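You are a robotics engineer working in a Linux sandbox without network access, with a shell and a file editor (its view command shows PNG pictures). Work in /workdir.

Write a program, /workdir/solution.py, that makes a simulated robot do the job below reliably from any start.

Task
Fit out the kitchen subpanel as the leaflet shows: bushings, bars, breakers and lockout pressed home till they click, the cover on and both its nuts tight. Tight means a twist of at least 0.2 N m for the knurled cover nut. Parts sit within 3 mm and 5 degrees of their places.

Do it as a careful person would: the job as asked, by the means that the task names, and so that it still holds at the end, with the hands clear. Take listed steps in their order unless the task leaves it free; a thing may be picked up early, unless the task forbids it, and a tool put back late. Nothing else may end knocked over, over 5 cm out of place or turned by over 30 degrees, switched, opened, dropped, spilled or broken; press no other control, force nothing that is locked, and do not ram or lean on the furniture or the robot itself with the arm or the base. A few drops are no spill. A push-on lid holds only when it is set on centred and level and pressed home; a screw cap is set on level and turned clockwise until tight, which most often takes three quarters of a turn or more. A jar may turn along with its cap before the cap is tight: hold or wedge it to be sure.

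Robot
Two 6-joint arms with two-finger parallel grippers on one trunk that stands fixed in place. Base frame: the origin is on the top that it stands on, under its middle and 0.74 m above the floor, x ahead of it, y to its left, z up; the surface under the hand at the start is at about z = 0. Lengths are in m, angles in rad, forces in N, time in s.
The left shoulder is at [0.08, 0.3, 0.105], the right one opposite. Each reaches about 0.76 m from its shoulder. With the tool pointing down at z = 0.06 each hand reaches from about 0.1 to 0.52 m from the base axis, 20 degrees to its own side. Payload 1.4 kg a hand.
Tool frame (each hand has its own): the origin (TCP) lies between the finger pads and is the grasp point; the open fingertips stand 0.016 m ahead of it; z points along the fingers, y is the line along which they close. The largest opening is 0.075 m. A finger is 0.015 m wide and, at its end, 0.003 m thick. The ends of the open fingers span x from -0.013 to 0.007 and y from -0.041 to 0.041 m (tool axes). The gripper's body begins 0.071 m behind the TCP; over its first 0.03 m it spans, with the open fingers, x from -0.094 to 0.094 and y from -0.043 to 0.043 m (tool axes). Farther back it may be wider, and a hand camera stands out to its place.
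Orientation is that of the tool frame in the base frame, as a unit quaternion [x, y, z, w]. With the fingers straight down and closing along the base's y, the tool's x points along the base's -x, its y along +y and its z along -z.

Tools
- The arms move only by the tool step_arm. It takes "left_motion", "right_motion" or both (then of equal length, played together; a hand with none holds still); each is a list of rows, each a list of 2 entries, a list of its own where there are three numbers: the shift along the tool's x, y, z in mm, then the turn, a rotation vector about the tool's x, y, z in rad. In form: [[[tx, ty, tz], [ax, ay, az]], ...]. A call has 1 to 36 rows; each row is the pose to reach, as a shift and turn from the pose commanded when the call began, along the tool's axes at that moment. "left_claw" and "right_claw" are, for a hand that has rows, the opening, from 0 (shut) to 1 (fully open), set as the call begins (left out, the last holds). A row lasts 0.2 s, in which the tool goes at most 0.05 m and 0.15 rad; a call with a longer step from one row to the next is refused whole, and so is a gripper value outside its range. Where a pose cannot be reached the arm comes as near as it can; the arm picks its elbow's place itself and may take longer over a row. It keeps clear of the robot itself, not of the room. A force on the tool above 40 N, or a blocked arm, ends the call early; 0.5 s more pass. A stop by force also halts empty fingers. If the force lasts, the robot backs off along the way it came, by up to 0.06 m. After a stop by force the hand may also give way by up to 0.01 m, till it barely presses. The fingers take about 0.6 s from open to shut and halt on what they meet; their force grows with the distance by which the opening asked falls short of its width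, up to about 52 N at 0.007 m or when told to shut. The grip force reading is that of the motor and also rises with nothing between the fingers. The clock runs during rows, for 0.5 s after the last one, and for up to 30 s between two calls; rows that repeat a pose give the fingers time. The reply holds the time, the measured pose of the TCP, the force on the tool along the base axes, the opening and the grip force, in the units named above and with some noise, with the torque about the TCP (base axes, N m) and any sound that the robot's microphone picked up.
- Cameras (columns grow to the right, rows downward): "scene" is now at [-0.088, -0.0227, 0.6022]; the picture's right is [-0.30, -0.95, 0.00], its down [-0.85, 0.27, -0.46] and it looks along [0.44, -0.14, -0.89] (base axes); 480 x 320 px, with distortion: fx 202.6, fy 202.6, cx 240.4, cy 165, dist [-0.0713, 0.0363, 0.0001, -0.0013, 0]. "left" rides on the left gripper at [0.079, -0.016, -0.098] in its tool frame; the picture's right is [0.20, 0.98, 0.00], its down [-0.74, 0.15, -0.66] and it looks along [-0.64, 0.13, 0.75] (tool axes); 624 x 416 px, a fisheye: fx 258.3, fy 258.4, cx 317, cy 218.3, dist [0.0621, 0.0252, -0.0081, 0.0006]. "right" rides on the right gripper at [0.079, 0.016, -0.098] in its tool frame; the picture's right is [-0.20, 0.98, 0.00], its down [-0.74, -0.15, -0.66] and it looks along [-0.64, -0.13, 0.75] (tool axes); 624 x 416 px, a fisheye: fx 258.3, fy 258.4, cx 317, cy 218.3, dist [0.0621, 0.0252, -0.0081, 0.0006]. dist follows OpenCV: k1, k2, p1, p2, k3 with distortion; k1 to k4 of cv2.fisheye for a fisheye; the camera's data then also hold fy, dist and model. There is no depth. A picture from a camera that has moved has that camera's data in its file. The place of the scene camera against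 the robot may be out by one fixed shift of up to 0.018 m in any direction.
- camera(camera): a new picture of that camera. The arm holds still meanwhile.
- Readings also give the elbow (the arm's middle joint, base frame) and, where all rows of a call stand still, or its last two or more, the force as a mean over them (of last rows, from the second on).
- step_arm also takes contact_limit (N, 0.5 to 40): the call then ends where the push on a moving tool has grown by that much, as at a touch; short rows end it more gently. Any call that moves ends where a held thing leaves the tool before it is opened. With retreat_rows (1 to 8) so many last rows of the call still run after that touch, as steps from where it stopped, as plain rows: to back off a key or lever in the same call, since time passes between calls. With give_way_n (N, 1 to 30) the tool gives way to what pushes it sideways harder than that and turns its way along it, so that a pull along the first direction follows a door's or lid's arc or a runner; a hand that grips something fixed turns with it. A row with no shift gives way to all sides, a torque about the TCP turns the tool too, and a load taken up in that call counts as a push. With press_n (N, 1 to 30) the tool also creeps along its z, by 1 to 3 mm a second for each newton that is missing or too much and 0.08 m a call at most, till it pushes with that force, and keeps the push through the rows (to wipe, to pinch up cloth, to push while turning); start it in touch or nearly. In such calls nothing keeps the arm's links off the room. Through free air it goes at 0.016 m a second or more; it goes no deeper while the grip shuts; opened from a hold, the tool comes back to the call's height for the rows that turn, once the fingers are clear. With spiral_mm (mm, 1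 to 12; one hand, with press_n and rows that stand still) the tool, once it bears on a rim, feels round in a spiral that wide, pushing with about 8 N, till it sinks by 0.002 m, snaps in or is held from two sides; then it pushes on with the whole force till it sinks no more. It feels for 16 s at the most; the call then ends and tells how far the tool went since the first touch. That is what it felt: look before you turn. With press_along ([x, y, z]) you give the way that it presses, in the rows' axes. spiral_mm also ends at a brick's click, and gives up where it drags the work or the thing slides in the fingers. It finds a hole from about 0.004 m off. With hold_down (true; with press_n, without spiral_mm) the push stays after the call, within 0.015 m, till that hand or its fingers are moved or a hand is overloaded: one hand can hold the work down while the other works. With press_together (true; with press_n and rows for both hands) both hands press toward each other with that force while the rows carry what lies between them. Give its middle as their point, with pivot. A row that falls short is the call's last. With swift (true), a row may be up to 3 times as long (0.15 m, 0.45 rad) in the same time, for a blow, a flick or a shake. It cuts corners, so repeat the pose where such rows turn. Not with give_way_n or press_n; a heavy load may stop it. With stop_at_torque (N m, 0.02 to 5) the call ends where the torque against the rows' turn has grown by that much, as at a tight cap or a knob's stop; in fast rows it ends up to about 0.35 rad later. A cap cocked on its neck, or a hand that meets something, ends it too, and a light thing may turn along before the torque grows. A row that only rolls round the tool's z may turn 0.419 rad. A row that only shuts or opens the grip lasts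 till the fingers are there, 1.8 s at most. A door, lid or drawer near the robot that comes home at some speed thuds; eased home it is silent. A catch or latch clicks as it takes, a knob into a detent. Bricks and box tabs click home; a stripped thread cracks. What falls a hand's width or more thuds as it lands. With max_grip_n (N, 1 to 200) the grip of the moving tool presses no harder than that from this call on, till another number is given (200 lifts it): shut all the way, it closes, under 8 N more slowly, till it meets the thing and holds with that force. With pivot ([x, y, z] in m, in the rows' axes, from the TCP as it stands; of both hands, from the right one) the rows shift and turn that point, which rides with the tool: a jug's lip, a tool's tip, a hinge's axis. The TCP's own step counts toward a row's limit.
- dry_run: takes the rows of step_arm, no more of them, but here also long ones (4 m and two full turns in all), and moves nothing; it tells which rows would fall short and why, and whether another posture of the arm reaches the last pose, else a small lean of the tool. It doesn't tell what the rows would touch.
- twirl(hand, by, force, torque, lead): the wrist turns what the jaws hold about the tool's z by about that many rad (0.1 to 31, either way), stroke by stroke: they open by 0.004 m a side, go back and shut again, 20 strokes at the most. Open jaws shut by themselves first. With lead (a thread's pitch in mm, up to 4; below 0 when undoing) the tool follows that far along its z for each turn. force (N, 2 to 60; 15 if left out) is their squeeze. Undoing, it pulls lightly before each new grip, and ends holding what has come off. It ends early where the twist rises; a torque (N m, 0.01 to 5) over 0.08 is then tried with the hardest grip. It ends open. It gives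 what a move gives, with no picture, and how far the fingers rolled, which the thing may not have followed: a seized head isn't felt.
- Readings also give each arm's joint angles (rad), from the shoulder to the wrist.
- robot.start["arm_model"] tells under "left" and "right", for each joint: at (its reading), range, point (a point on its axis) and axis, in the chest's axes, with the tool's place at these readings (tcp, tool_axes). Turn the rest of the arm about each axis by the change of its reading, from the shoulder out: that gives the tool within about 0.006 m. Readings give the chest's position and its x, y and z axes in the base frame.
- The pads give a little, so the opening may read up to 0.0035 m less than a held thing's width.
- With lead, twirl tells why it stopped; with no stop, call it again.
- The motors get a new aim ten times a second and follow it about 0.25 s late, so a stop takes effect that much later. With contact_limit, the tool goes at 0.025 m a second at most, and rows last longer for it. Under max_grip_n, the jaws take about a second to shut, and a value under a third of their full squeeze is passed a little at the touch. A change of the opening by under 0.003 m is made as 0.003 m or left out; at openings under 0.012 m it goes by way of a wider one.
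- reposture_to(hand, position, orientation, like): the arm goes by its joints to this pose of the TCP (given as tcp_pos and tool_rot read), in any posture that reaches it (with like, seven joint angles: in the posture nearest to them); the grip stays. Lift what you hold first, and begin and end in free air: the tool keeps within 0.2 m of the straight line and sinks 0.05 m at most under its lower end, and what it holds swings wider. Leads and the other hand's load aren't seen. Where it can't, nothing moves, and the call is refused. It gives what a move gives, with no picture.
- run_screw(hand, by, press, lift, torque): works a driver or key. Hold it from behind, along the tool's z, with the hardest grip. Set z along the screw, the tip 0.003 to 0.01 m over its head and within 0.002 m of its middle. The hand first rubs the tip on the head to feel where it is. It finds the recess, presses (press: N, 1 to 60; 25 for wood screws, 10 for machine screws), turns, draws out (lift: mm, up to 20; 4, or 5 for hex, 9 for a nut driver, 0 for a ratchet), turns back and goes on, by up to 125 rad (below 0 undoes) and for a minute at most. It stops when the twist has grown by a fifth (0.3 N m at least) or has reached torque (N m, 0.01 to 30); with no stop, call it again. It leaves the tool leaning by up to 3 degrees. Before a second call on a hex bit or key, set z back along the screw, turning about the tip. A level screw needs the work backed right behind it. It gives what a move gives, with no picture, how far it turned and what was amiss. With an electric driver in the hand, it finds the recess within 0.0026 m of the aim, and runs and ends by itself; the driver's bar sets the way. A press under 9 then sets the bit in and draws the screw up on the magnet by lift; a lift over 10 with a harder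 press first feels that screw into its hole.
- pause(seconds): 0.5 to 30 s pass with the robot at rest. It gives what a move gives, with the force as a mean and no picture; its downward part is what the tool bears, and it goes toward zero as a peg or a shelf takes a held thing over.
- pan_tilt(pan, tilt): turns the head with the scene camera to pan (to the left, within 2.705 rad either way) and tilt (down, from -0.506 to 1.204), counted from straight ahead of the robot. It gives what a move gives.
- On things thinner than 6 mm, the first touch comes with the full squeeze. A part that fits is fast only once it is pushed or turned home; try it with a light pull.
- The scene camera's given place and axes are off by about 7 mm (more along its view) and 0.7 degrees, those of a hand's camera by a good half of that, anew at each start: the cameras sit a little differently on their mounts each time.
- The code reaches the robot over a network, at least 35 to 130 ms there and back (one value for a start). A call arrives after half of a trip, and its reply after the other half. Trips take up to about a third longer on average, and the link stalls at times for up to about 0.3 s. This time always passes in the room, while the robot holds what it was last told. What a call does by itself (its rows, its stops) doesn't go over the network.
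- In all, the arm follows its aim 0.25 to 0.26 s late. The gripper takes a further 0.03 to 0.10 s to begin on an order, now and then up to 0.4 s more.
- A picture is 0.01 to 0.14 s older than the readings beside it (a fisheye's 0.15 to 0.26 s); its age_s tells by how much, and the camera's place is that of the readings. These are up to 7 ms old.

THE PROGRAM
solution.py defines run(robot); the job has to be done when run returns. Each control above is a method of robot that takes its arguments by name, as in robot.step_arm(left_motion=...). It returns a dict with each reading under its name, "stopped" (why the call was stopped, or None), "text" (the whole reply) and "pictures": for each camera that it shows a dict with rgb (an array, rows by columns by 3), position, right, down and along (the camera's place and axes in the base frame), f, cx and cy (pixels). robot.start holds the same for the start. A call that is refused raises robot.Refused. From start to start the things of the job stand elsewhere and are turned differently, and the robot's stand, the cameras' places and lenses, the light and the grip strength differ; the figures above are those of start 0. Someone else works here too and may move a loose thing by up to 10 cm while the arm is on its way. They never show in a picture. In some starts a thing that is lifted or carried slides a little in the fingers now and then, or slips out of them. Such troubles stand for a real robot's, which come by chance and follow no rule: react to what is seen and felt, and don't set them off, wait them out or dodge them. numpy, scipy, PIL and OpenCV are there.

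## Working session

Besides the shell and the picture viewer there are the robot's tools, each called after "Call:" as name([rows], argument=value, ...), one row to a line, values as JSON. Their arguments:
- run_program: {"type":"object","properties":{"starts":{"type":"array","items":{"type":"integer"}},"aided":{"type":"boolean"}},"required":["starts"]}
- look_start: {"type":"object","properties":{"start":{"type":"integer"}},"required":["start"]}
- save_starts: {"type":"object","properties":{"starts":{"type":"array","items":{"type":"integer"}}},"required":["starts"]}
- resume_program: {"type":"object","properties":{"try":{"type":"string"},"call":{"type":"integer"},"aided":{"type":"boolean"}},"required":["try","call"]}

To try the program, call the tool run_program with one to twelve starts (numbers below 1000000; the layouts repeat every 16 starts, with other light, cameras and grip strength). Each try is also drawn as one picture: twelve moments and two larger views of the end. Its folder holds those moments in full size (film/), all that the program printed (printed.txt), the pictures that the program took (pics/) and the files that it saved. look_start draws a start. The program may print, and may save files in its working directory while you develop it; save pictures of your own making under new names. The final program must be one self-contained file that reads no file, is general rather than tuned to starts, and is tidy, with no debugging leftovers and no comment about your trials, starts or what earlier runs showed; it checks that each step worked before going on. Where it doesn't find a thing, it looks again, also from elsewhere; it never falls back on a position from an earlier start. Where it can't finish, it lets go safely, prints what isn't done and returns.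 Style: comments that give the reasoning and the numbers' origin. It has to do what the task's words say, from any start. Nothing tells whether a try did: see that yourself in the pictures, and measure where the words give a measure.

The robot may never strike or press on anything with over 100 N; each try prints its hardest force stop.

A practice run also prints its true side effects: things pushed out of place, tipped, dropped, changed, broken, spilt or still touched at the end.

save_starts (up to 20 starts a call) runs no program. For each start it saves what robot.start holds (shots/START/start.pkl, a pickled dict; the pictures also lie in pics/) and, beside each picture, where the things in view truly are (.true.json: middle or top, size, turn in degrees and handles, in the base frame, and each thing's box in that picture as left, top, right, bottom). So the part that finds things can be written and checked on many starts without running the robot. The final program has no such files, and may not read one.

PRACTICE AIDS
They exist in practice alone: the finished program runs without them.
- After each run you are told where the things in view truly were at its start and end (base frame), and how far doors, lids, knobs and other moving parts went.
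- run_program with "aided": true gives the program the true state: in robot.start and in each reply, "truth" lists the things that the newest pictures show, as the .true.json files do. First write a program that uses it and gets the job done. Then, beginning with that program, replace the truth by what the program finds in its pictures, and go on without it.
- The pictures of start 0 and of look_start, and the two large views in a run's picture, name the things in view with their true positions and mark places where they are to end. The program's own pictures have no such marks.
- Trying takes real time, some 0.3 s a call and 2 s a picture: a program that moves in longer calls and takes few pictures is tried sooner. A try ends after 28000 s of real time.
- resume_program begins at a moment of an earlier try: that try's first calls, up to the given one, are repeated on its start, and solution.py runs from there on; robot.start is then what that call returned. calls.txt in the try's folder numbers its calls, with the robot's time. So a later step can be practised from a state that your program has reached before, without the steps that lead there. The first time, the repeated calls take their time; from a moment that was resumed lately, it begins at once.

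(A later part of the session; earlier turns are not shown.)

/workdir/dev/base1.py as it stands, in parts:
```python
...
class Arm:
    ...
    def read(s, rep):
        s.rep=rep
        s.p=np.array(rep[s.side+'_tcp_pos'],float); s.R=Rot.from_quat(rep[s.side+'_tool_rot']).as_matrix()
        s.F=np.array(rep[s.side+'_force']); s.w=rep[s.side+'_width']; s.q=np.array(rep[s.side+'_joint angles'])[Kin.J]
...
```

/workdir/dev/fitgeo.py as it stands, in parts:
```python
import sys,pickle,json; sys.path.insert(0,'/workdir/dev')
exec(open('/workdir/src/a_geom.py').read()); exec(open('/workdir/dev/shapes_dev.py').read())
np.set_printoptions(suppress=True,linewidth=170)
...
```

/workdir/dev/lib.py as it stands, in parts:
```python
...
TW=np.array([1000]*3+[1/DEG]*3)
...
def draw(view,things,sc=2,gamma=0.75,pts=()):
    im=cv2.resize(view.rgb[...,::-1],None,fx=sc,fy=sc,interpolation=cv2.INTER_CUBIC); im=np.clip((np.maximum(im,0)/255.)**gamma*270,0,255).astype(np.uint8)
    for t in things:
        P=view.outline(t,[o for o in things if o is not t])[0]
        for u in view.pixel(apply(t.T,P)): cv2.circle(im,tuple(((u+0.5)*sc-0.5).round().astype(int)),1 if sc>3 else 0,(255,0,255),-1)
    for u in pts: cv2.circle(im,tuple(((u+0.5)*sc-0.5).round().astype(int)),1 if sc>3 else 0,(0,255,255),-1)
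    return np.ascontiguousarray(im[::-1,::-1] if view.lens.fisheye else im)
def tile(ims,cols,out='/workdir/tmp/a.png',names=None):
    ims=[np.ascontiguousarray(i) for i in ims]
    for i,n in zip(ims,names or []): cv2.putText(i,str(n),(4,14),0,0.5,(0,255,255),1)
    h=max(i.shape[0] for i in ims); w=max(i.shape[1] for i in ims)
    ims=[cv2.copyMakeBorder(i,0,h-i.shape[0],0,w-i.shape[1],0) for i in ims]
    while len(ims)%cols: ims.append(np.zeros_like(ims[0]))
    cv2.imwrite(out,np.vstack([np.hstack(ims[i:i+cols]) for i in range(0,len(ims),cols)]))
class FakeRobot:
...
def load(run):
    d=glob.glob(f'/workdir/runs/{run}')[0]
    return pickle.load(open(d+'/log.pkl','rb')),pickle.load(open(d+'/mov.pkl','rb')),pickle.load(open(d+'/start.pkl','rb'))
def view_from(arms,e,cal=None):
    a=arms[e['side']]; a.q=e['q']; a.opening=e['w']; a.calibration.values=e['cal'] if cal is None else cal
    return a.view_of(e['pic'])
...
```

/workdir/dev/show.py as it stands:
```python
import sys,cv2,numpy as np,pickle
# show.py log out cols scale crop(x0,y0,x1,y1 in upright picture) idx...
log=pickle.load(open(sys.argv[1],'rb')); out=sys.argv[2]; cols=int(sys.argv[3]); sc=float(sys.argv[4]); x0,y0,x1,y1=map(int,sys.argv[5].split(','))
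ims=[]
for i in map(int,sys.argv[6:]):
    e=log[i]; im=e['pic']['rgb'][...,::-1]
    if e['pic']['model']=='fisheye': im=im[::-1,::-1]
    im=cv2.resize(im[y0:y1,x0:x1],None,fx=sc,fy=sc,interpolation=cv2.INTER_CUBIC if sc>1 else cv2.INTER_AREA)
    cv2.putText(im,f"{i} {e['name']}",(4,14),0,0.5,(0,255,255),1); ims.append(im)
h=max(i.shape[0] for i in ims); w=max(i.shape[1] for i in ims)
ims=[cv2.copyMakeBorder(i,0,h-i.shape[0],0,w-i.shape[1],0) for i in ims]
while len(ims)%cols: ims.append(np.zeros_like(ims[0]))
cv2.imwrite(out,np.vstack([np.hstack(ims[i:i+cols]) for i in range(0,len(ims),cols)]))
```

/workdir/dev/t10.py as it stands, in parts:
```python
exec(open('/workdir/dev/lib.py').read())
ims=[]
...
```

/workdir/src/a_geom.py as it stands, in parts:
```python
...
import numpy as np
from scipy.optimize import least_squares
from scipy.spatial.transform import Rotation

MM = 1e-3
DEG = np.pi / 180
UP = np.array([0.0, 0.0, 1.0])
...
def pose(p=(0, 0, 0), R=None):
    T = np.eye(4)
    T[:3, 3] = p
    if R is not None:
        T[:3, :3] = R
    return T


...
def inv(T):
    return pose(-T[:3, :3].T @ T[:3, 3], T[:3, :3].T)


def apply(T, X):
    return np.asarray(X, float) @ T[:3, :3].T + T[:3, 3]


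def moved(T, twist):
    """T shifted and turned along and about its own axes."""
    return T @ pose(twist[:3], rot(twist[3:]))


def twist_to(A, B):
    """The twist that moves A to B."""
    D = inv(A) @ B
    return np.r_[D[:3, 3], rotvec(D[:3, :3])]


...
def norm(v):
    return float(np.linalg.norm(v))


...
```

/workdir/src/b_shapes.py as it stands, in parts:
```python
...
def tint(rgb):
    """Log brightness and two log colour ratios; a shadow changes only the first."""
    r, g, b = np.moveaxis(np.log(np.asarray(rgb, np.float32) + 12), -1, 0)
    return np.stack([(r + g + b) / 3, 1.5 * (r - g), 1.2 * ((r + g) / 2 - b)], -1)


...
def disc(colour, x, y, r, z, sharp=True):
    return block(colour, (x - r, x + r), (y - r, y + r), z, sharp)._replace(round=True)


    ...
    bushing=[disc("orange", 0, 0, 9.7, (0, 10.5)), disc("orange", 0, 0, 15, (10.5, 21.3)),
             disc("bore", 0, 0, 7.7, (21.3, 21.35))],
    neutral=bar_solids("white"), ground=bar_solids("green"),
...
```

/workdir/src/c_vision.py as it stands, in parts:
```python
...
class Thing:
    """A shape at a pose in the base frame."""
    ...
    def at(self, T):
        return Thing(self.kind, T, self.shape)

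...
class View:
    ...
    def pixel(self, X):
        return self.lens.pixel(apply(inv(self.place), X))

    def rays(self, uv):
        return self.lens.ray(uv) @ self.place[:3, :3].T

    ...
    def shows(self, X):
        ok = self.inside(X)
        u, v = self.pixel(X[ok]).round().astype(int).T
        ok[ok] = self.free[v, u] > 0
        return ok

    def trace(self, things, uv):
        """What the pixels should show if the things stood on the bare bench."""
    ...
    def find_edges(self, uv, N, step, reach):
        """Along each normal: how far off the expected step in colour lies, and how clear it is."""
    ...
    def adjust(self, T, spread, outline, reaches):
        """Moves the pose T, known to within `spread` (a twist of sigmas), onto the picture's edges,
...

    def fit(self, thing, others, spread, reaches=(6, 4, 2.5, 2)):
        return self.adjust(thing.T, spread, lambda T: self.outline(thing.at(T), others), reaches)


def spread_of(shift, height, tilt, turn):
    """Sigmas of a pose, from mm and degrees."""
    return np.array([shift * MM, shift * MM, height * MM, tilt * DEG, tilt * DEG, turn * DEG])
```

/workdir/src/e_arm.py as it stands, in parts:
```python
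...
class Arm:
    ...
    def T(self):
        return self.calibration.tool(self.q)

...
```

View /workdir/tmp/a.png

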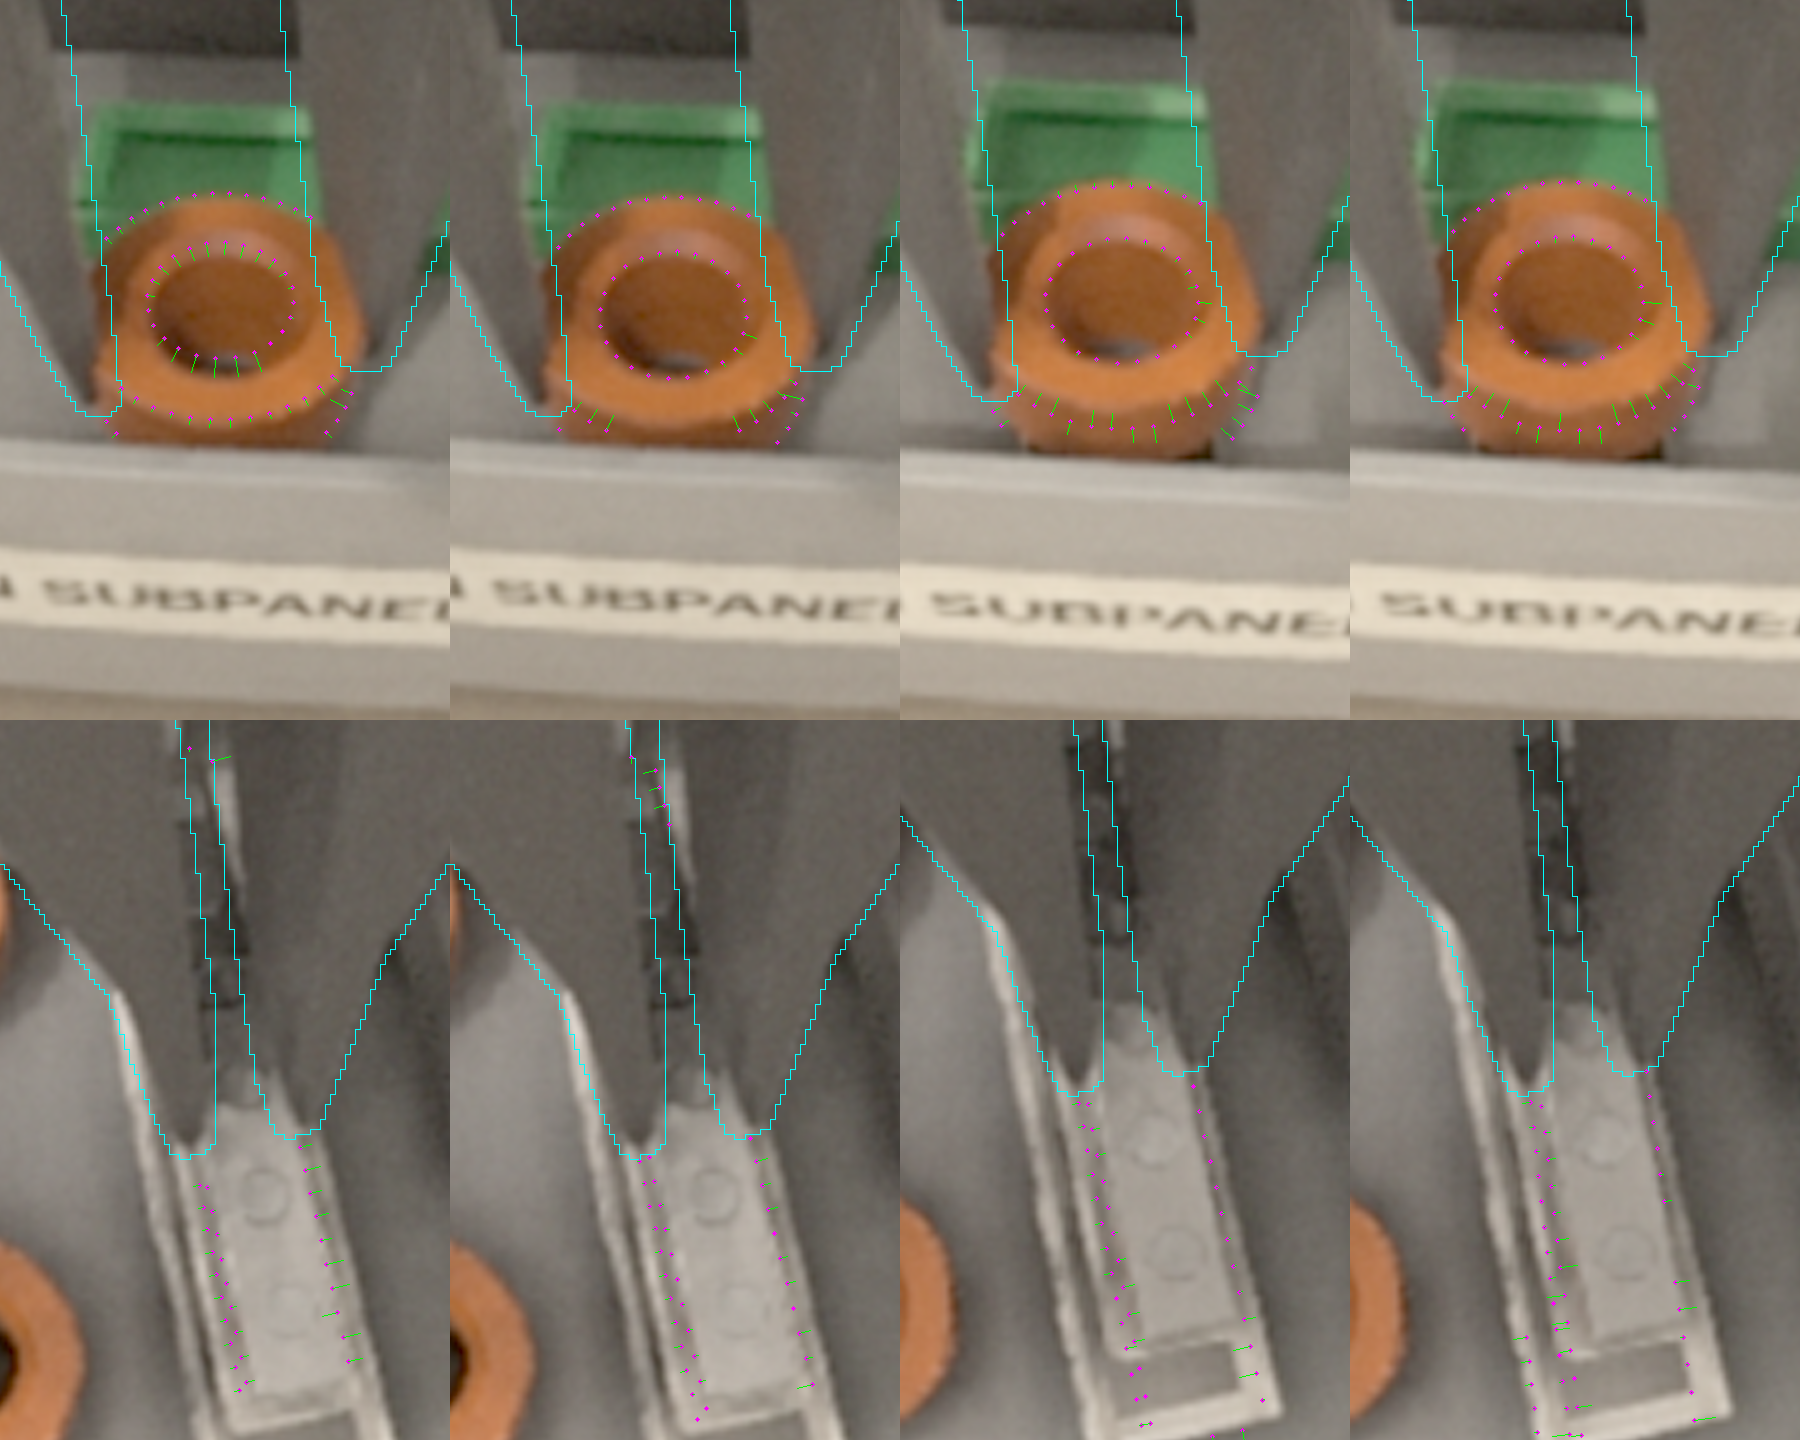

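```bash
cd /workdir; python dev/show.py runs/009_start10/log.pkl tmp/a.png 5 2.4 200,90,360,330 39 40 41 43 44 16 17 18 20 33 && python - <<'E'
import pickle
l=pickle.load(open('/workdir/runs/009_start10/log.pkl','rb'))
print([(i,e['name']) for i,e in enumerate(l)][15:])
E
```

```text
[(15, 'pick'), (16, 'pick'), (17, 'pick'), (18, 'align'), (19, 'align'), (20, 'check'), (21, 'pick'), (22, 'pick'), (23, 'pick'), (24, 'align'), (25, 'check'), (26, 'pick'), (27, 'pick'), (28, 'pick'), (29, 'align'), (30, 'check'), (31, 'pick'), (32, 'pick'), (33, 'pick'), (34, 'align'), (35, 'check'), (36, 'pick'), (37, 'pick'), (38, 'pick'), (39, 'pick'), (40, 'pick'), (41, 'align'), (42, 'align'), (43, 'align'), (44, 'press'), (45, 'press')]
```

View /workdir/tmp/a.png

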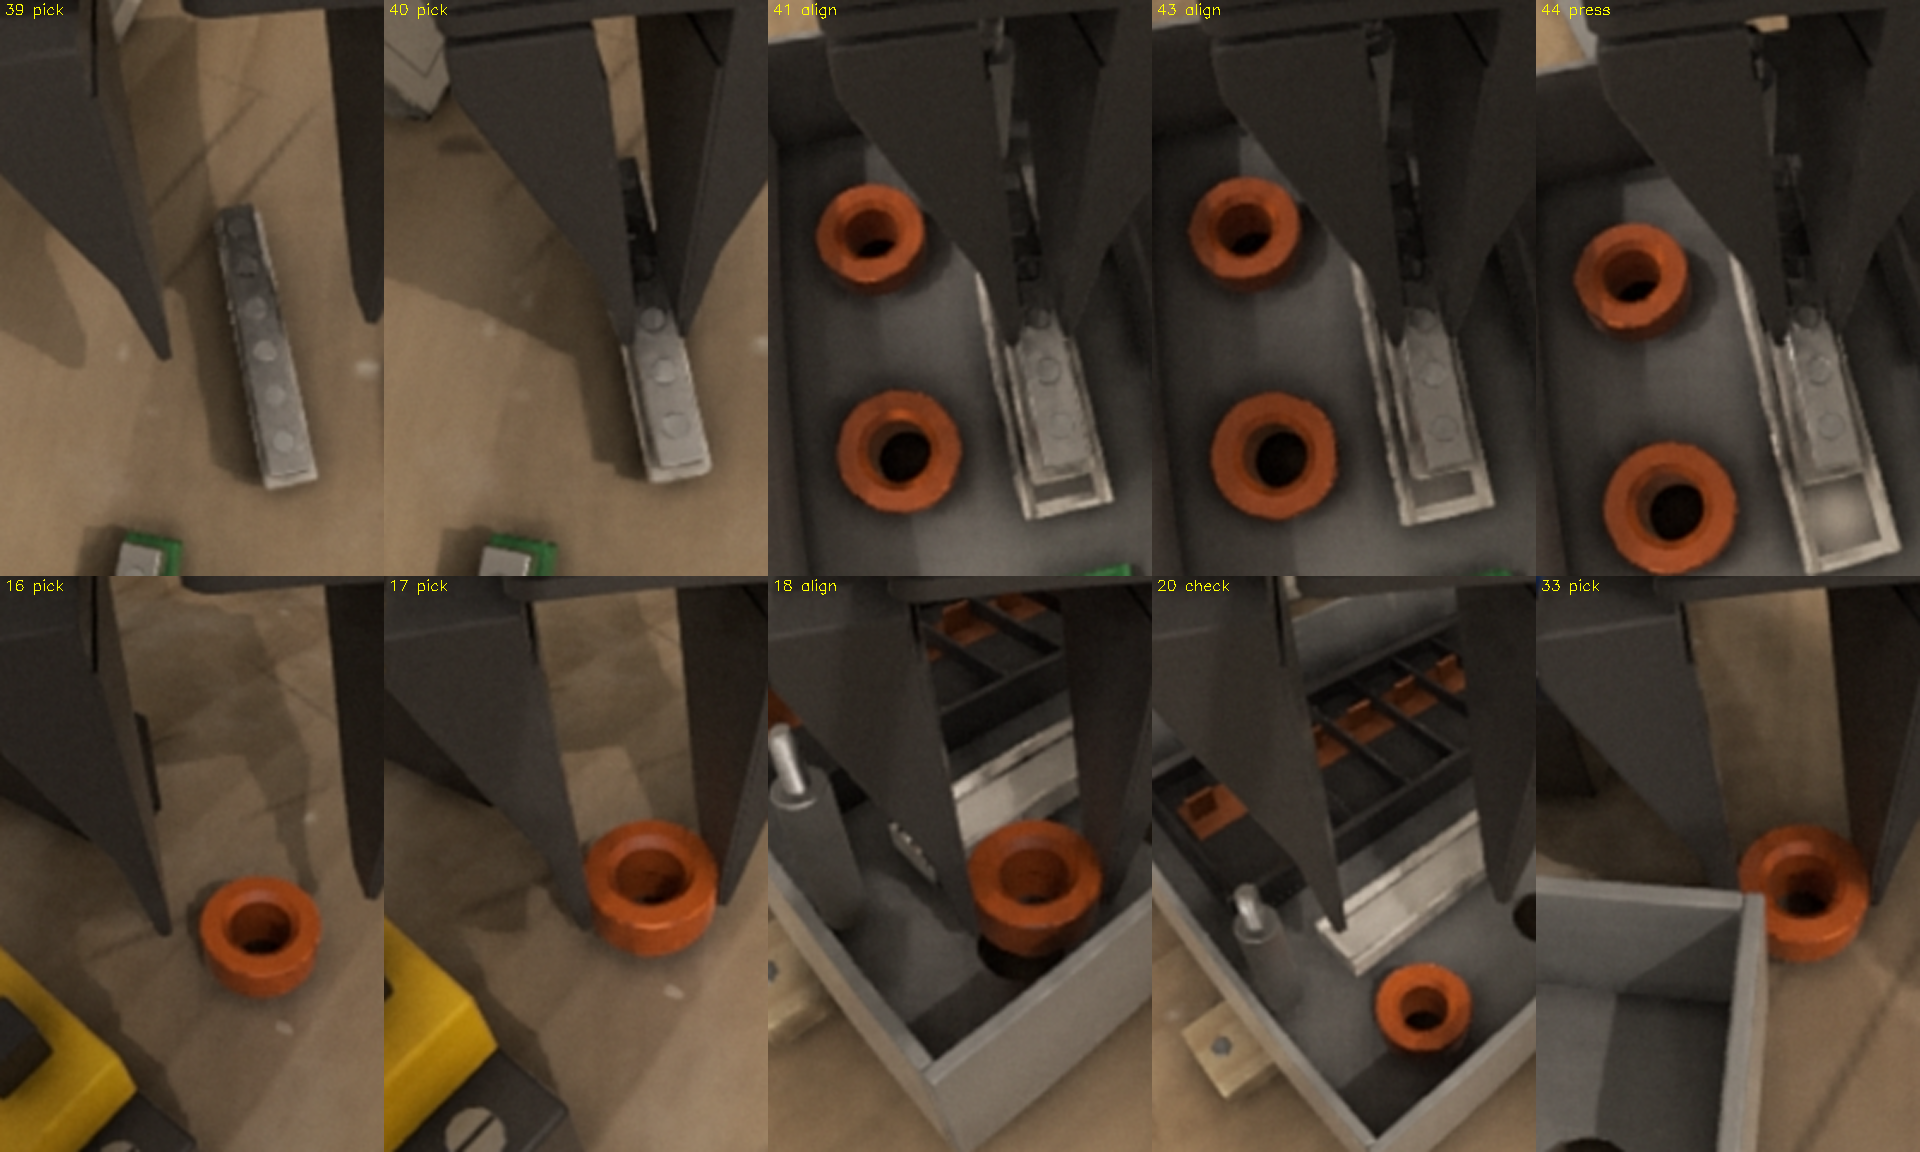

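```bash
cd /workdir; python - <<'E'
import re
p='src/c_vision.py'; s=open(p).read()
s=s.replace('''    def fit(self, thing, others, spread, reaches=(6, 4, 2.5, 2)):
        return self.adjust(thing.T, spread, lambda T: self.outline(thing.at(T), others), reaches)
''','''    def fit(self, thing, others, spread, reaches=(6, 4, 2.5, 2)):
        return self.adjust(thing.T, spread, lambda T: self.outline(thing.at(T), others), reaches)

    def edges_on(self, thing, others):
        """Like `outline`, but the edges that this very picture shows on the thing, screws and print included."""
        colour = tint(cv2.GaussianBlur(self.rgb, (0, 0), 0.7))
        gy, gx = np.gradient(colour, axis=(0, 1))
        strength = np.sqrt((gx * gx + gy * gy).sum(2))
        v, u = np.nonzero((strength > 0.025) & (self.free > 0))
        turn = np.arctan2(2 * (gx * gy).sum(2), (gx * gx - gy * gy).sum(2))[v, u] / 2
        uv, N = np.c_[u, v].astype(float), np.c_[np.cos(turn), np.sin(turn)]

        def beside(image, s):
            return map_coordinates(image, (uv + s * N).T[::-1], order=1, mode="nearest")

        ridge = strength[v, u] > np.maximum(beside(strength, -1), beside(strength, 1))
        uv, N = uv[ridge], N[ridge]
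        step = np.stack([beside(channel, 2) - beside(channel, -2) for channel in np.moveaxis(colour, 2, 0)], 1)
        off, clear = self.find_edges(uv, N, step, 1.5)
        uv = uv + off[:, None] * N
        sides = [self.trace([thing] + others, uv + s * N) for s in (-1.5, 1.5)]
        depth = np.min([np.where(side.thing == 0, side.depth, np.inf) for side in sides], 0)
        ok = np.isfinite(depth) & (clear > 0.5) & (np.abs(off) < 1)
        P = apply(inv(thing.T), self.place[:3, 3] + self.rays(uv[ok]) * depth[ok, None])
        return P, N[ok], step[ok], np.minimum(1, np.linalg.norm(step[ok], axis=1) / 0.3)
''')
open(p,'w').write(s)
p='src/a_geom.py'; s=open(p).read()
s=s.replace("from scipy.optimize import least_squares\n","from scipy.ndimage import map_coordinates\nfrom scipy.optimize import least_squares\n")
open(p,'w').write(s)
p='src/b_shapes.py'; s=open(p).read()
s=s.replace('disc("bore", 0, 0, 7.7, (21.3, 21.35))]','disc("bore", 0, 0, 7.7, (21.3, 21.35), sharp=False)]')
open(p,'w').write(s)
E
cat > dev/t11.py <<'E'
exec(open('/workdir/dev/lib.py').read())
ims=[]
for run in sys.argv[1:]:
    log,mov,st=load(run); arms={k:Arm(FakeRobot(st),k) for k in ('left','right')}
    ref=None
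    for i,e in enumerate(log):
        if not e['held']: ref=None; continue
        v=view_from(arms,e); a=arms[e['side']]; box=Thing('box',e['things'][0][1])
        if ref is None:
            held=Thing(*e['held']); t=held.at(a.T@held.T)
            K=np.abs(np.kron(np.eye(2),held.T[:3,:3].T))
            f=v.fit(t,[box],K@np.r_[np.array([1.2,0.6,0.6])*MM,np.array([0.5,0.3,0.7])*DEG],(4,3,2,2))
            t0=time.time(); ref=v.edges_on(t,[box])
            print(run,i,held.kind,'ref fit',round(f.share,2),f.count,(twist_to(np.eye(4),inv(a.T)@f.T@inv(held.T))*TW).round(1),len(ref[0]),round(time.time()-t0,2))
            pts=v.pixel(apply(t.T,ref[0]))
        else:
            def outline(T):
                ok=v.shows(apply(T,ref[0])); return [x[ok] for x in ref]
            S=K@np.r_[np.array([3,0.5,3])*MM,np.array([0.7,5,0.7])*DEG]; out=[]
            for slip,reaches in (((0,0,0,0,0,0),(2,2)),((0,0,0,0,0,0),(10,6,4,2,2)),((0,0,3,0,0,0),(10,6,4,2,2)),((2,0,0,0,5,0),(10,6,4,2,2))):
                T0=a.T@moved(pose(UP*0.013),np.array(slip)/TW)@pose(-UP*0.013)@held.T
                f=v.adjust(T0,S,outline,reaches); d=twist_to(np.eye(4),pose(-UP*0.013)@inv(a.T)@f.T@inv(held.T)@pose(UP*0.013))*TW
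                out.append(f"{f.share:.2f} {d[[0,2,4]].round(1)}")
            print('    ',i,*out)
            pts=v.pixel(apply(a.T@held.T,ref[0]))
        if len(ims)<10 and (held.kind!='bushing' or len(ims)<4):
            sc=4; im=draw(v,[],sc,0.7,pts)[::-1,::-1]; c=(v.pixel(a.T[:3,3]+a.T[:3,2]*0.02)*sc).astype(int); ims.append(im[c[1]-300:c[1]+200,c[0]-180:c[0]+180][::-1,::-1])
tile(ims,5)
E
python dev/t11.py 009_start10 009_start7 009_start9
```

```text
009_start10 17 bushing ref fit 0.97 47 [-1.  -0.6 -0.7  0.  -0.5 -0. ] 458 0.08
     18 0.77 [-0.4  0.4 -0.5] 0.75 [-0.  -0.  -0.1] 0.78 [-0.7  0.8 -0.7] 0.74 [ 1.6 -2.   1.8]
     19 0.79 [ 0.8 -1.1  0.8] 0.76 [ 0.9 -1.2  0.9] 0.74 [ 0.5 -0.7  0.5] 0.78 [ 1.6 -2.   2. ]
009_start10 23 bushing ref fit 0.86 49 [-0.6 -0.6 -0.3 -0.1 -0.3 -0. ] 471 0.06
     24 0.65 [-0.2  0.2  0.1] 0.66 [-0.2  0.2  0.1] 0.67 [-0.5  0.7 -0.3] 0.63 [ 0.4 -0.6  1.1]
009_start10 28 bushing ref fit 0.96 48 [ 0.4 -0.7 -0.  -0.1 -0.3 -0. ] 531 0.09
     29 0.64 [ 0.3 -0.4 -0.4] 0.64 [ 0.3 -0.4 -0.5] 0.63 [-0.1  0.1 -0.9] 0.62 [ 0.6 -0.9  0.4]
009_start10 33 bushing ref fit 0.95 39 [-0.4 -0.5  0.3 -0.1 -0.  -0. ] 446 0.11
     34 0.67 [-0.3  0.3 -1.2] 0.65 [ 0.2 -0.2 -0.7] 0.65 [-0.1  0.1 -1.1] 0.68 [ 1.3 -1.7  1.5]
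009_start10 40 neutral ref fit 0.0 3 [ 0.2  0.4  0.7  1.9  0.  -0.3] 580 0.06
     41 0.80 [0.1 0.1 0.7] 0.80 [0.1 0.1 0.8] 0.79 [-0.   0.2  0.8] 0.79 [ 0.1 -0.   1.5]
     42 0.79 [-0.7  1.2 -5.4] 0.79 [-0.7  1.2 -5.4] 0.79 [-0.8  1.3 -5.2] 0.67 [ 7.7 -9.4 12.2]
     43 0.67 [-0.4  0.7 -5.7] 0.67 [-0.5  0.7 -5.6] 0.67 [-0.7  1.1 -5.3] 0.57 [ 5.9 -7.4  7.9]
     44 0.62 [ 0.6 -0.5 -0.7] 0.63 [ 0.6 -0.5 -0.5] 0.62 [ 0.5 -0.4 -0.6] 0.61 [ 0.5 -0.6  0.3]
     45 0.62 [ 1.  -2.   2.4] 0.62 [ 1.  -1.9  2.5] 0.62 [ 0.9 -1.7  2.6] 0.62 [ 1.  -2.2  3.7]
009_start7 14 bushing ref fit 0.9 49 [-0.5 -0.2 -0.7  0.1 -0.4 -0. ] 473 0.06
     15 0.72 [-0.1  0.1  0.3] 0.73 [-0.1  0.1  0.3] 0.71 [-0.3  0.4  0.1] 0.71 [ 0.5 -0.5  1.3]
009_start7 19 bushing ref fit 0.86 48 [-0.5 -0.  -0.3  0.1 -0.2 -0. ] 534 0.04
     20 0.63 [-0.1  0.2  0.9] 0.63 [-0.2  0.2  0.9] 0.64 [-0.5  0.6  0.6] 0.62 [ 0.5 -0.6  1.8]
009_start7 24 bushing ref fit 0.93 45 [ 0.6 -0.2  0.  -0.1 -0.5  0. ] 480 0.05
     25 0.68 [ 0.1  0.3 -0.6] 0.68 [ 0.   0.4 -0.7] 0.68 [-0.2  0.7 -0.9] 0.67 [ 0.6 -0.4  0.3]
     26 0.70 [ 0.4 -0.1 -0.2] 0.70 [ 0.3 -0.  -0.3] 0.71 [ 0.1  0.2 -0.4] 0.70 [ 0.7 -0.6  0.6]
     27 0.65 [0.1 0.2 0.2] 0.65 [0.1 0.2 0.2] 0.64 [-0.2  0.6 -0.2] 0.64 [ 1.  -0.9  1.5]
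     28 0.68 [ 0.3 -0.1 -0.4] 0.68 [ 0.4 -0.2 -0.4] 0.68 [ 0.   0.3 -0.7] 0.67 [ 1.2 -1.1  0.9]
     29 0.71 [ 0.7 -0.5 -0.1] 0.71 [ 0.5 -0.4 -0.2] 0.72 [ 0.4 -0.2 -0.3] 0.71 [ 1.1 -1.   0.7]
009_start9 17 bushing ref fit 0.94 47 [-0.1 -0.2  0.1  0.2 -0.5 -0. ] 550 0.1
     18 0.52 [ 0.2  1.7 -0.6] 0.60 [0.8 1.4 0.5] 0.59 [ 0.1  2.3 -0.1] 0.59 [ 2.1 -0.3  2.1]
     19 0.67 [ 0.4  1.7 -0.2] 0.66 [1.1 0.9 0.3] 0.66 [ 0.6  1.5 -0.1] 0.64 [ 2.2 -0.5  1.9]
009_start9 23 bushing ref fit 0.93 48 [ 0.2 -0.3 -0.2  0.  -0.5 -0. ] 558 0.09
     24 0.61 [-0.6  0.7  0.6] 0.61 [-0.5  0.7  0.6] 0.62 [-1.1  1.4  0.1] 0.61 [ 0.3 -0.4  1.9]
009_start9 28 bushing ref fit 0.96 48 [-0.3 -0.3 -0.1  0.1 -0.4  0. ] 565 0.06
     29 0.64 [-0.3  0.2 -0.8] 0.64 [-0.2  0.1 -0.8] 0.64 [-0.6  0.6 -1.1] 0.63 [ 0.6 -0.8  0.5]
009_start9 33 bushing ref fit 1.0 13 [ 0.4 -0.2  0.1 -0.  -0.   0. ] 91 0.14
     34 0.67 [ 0.7 -1.5  3.4] 0.67 [ 2.1 -2.7  1. ] 0.65 [ 1.3 -1.7  0.5] 0.64 [ 1.3 -2.7  6.2]
     35 0.67 [ 0.7 -1.6  3.4] 0.64 [ 0.9 -1.9  3.7] 0.64 [-0.8 -0.4  5.5] 0.65 [ 0.5 -2.2  7.9]
     36 0.69 [ 0.6 -1.4  3. ] 0.61 [ 0.8 -1.6  2.5] 0.65 [-0.3 -0.4  2.9] 0.67 [ 1.1 -2.6  6.5]
     37 0.68 [ 0.5 -0.5 -2. ] 0.67 [ 0.7 -1.5  2.6] 0.67 [-0.2 -0.6  2.9] 0.67 [ 0.9 -2.3  5.4]
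     38 0.78 [ 2.3 -2.6 -2. ] 0.72 [ 2.2 -2.5 -1.9] 0.73 [ 1.2 -1.5 -0.8] 0.75 [ 2.8 -3.5  0.7]
```

View /workdir/tmp/a.png

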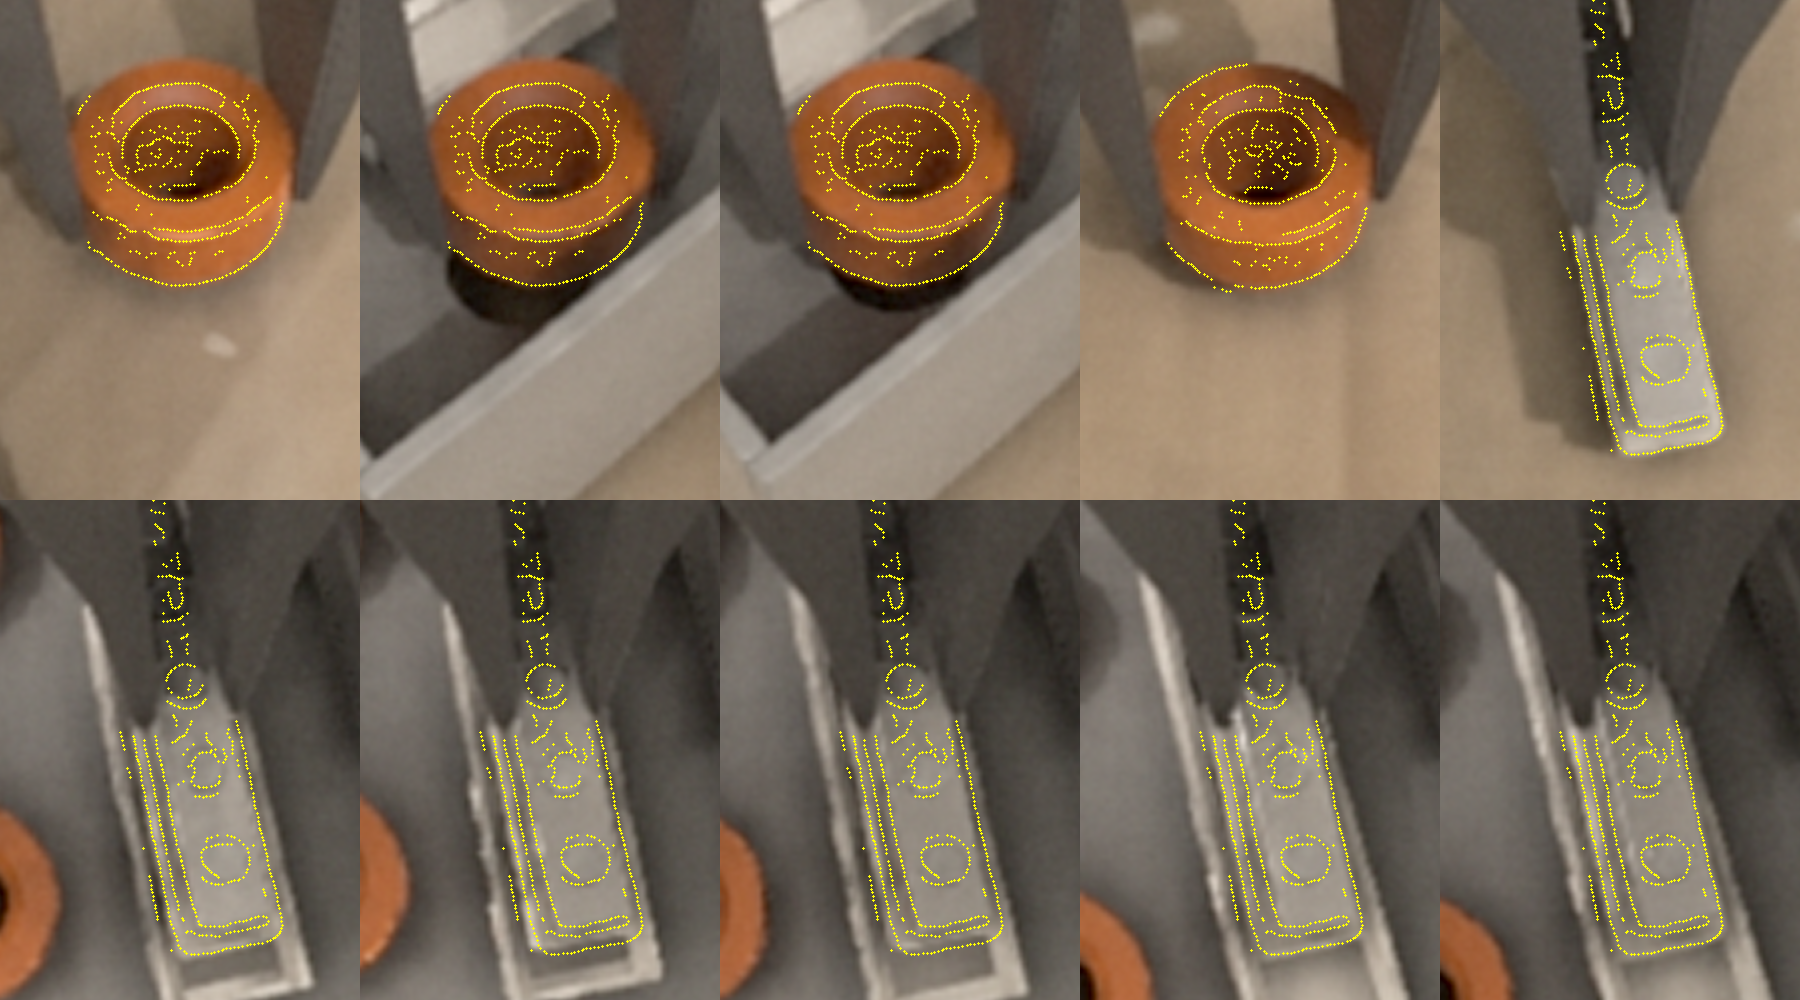

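```bash
cd /workdir; python - <<'E'
p='src/c_vision.py'; s=open(p).read()
a=s.index("    def edges_on(self"); b=s.index("def spread_of")
s=s[:a]+'''    def edges_on(self, thing, others):
        """Like `outline`, but the edges that this very picture shows on the thing, screws and print included."""
        root = np.sqrt(cv2.GaussianBlur(self.rgb, (0, 0), 0.8) + 12)  # in roots the grain is the same everywhere
        gy, gx = np.gradient(root, axis=(0, 1))
        strength = np.sqrt((gx * gx + gy * gy).sum(2))
        v, u = np.nonzero((strength > 0.16) & (self.free > 0))
        turn = np.arctan2(2 * (gx * gy).sum(2), (gx * gx - gy * gy).sum(2))[v, u] / 2
        uv, N = np.c_[u, v].astype(float), np.c_[np.cos(turn), np.sin(turn)]

        def beside(image, s):
            return map_coordinates(image, (uv + s * N).T[::-1], order=1, mode="nearest")

        ridge = strength[v, u] > np.maximum(beside(strength, -1), beside(strength, 1))
        uv, N = uv[ridge], N[ridge]
        step = np.stack([beside(channel, 2) - beside(channel, -2) for channel in np.moveaxis(tint(root ** 2 - 12), 2, 0)], 1)
        off, clear = self.find_edges(uv, N, step, 1.5)
        uv = uv + off[:, None] * N
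        sides = [self.trace([thing] + others, uv + s * N) for s in (-2.5, 0, 2.5)]
        depth = np.min([np.where(side.thing == 0, side.depth, np.inf) for side in sides], 0)
        ok = np.isfinite(depth) & (clear > 0.5) & (np.abs(off) < 1)
        P = apply(inv(thing.T), self.place[:3, 3] + self.rays(uv[ok]) * depth[ok, None])
        return P, N[ok], step[ok], np.minimum(1, np.linalg.norm(step[ok], axis=1) / 0.3)


'''+s[b:]
open(p,'w').write(s)
E
python dev/t11.py 009_start10 009_start9 | cut -c1-130
```

```text
009_start10 17 bushing ref fit 0.97 47 [-1.  -0.6 -0.7  0.  -0.5 -0. ] 442 0.08
     18 0.82 [-0.2  0.1 -0.4] 0.79 [ 0.1 -0.2 -0.1] 0.82 [-0.6  0.6 -0.9] 0.78 [ 1.3 -1.7  1.4]
     19 0.79 [ 0.8 -1.1  0.6] 0.77 [ 0.8 -1.   0.5] 0.76 [ 0.5 -0.6  0.2] 0.80 [ 1.7 -2.1  1.8]
009_start10 23 bushing ref fit 0.86 49 [-0.6 -0.6 -0.3 -0.1 -0.3 -0. ] 469 0.06
     24 0.68 [-0.1  0.1  0.3] 0.68 [-0.1  0.1  0.3] 0.69 [-0.4  0.5 -0. ] 0.67 [ 0.4 -0.6  1.4]
009_start10 28 bushing ref fit 0.96 48 [ 0.4 -0.7 -0.  -0.1 -0.3 -0. ] 478 0.07
     29 0.65 [ 0.2 -0.3 -0.2] 0.65 [ 0.2 -0.2 -0.2] 0.66 [-0.2  0.1 -0.6] 0.64 [ 0.6 -0.8  0.7]
009_start10 33 bushing ref fit 0.95 39 [-0.4 -0.5  0.3 -0.1 -0.  -0. ] 419 0.09
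     34 0.69 [-0.5  0.6 -1.4] 0.69 [-0.6  0.7 -1.5] 0.68 [-0.7  0.8 -1.7] 0.69 [ 1.  -1.2  1.2]
009_start10 40 neutral ref fit 0.0 3 [ 0.2  0.4  0.7  1.9  0.  -0.3] 581 0.07
     41 0.80 [0.1 0.  0.6] 0.80 [0.1 0.  0.6] 0.79 [-0.   0.2  0.7] 0.79 [ 0.1 -0.1  1.4]
     42 0.78 [-0.7  1.1 -5.4] 0.78 [-0.7  1.1 -5.5] 0.78 [-0.8  1.2 -5.3] 0.68 [ 7.8 -9.4 12.4]
     43 0.68 [-0.5  0.7 -5.5] 0.68 [-0.5  0.8 -5.5] 0.68 [-0.8  1.4 -5. ] 0.61 [ 6.1 -7.6  8.2]
     44 0.64 [ 0.6 -0.5 -0.8] 0.63 [ 0.6 -0.5 -0.9] 0.63 [ 0.5 -0.3 -0.6] 0.63 [ 0.5 -0.5  0.1]
     45 0.63 [ 1.  -1.9  2.8] 0.63 [ 1.  -2.   2.9] 0.63 [ 0.9 -1.7  3. ] 0.62 [ 0.9 -2.   4.2]
009_start9 17 bushing ref fit 0.94 47 [-0.1 -0.2  0.1  0.2 -0.5 -0. ] 462 0.08
     18 0.52 [ 0.3  1.6 -0.5] 0.62 [0.8 1.4 0.5] 0.62 [ 0.2  2.2 -0.1] 0.61 [ 2.3 -0.4  2.2]
     19 0.69 [0.9 1.1 0.2] 0.67 [1.4 0.5 0.7] 0.67 [1.  1.1 0.3] 0.67 [ 2.4 -0.7  2.1]
009_start9 23 bushing ref fit 0.93 48 [ 0.2 -0.3 -0.2  0.  -0.5 -0. ] 489 0.08
     24 0.63 [-0.8  1.   0.5] 0.63 [-0.8  1.   0.5] 0.63 [-1.2  1.5  0.1] 0.63 [ 0.1 -0.1  1.7]
009_start9 28 bushing ref fit 0.96 48 [-0.3 -0.3 -0.1  0.1 -0.4  0. ] 501 0.07
     29 0.64 [-0.5  0.4 -0.7] 0.64 [-0.5  0.5 -0.8] 0.65 [-0.8  0.8 -1. ] 0.65 [ 0.3 -0.4  0.3]
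009_start9 33 bushing ref fit 1.0 13 [ 0.4 -0.2  0.1 -0.  -0.   0. ] 106 0.11
     34 0.60 [ 1.1 -2.   2.9] 0.58 [ 1.5 -2.1  1.8] 0.59 [-0.3 -0.6  4.2] 0.58 [ 1.  -2.6  7.7]
     35 0.59 [ 0.9 -1.7  2.8] 0.55 [ 1.5 -2.2  2.3] 0.55 [ 0.3 -1.1  2.9] 0.57 [ 1.5 -2.9  6. ]
     36 0.63 [ 0.6 -1.4  2.8] 0.60 [ 0.4 -1.3  3.4] 0.59 [-0.8  0.2  2.8] 0.61 [ 0.8 -2.1  6.4]
     37 0.56 [ 0.6 -0.5 -2.6] 0.57 [ 1.5 -2.   0.3] 0.57 [ 0.4 -1.   1.3] 0.56 [ 1.5 -2.7  4.9]
     38 0.65 [ 1.7 -2.1 -0.4] 0.64 [ 1.8 -2.2 -0.6] 0.62 [ 1.1 -1.5 -0.8] 0.63 [ 2.  -2.9  2.5]
```

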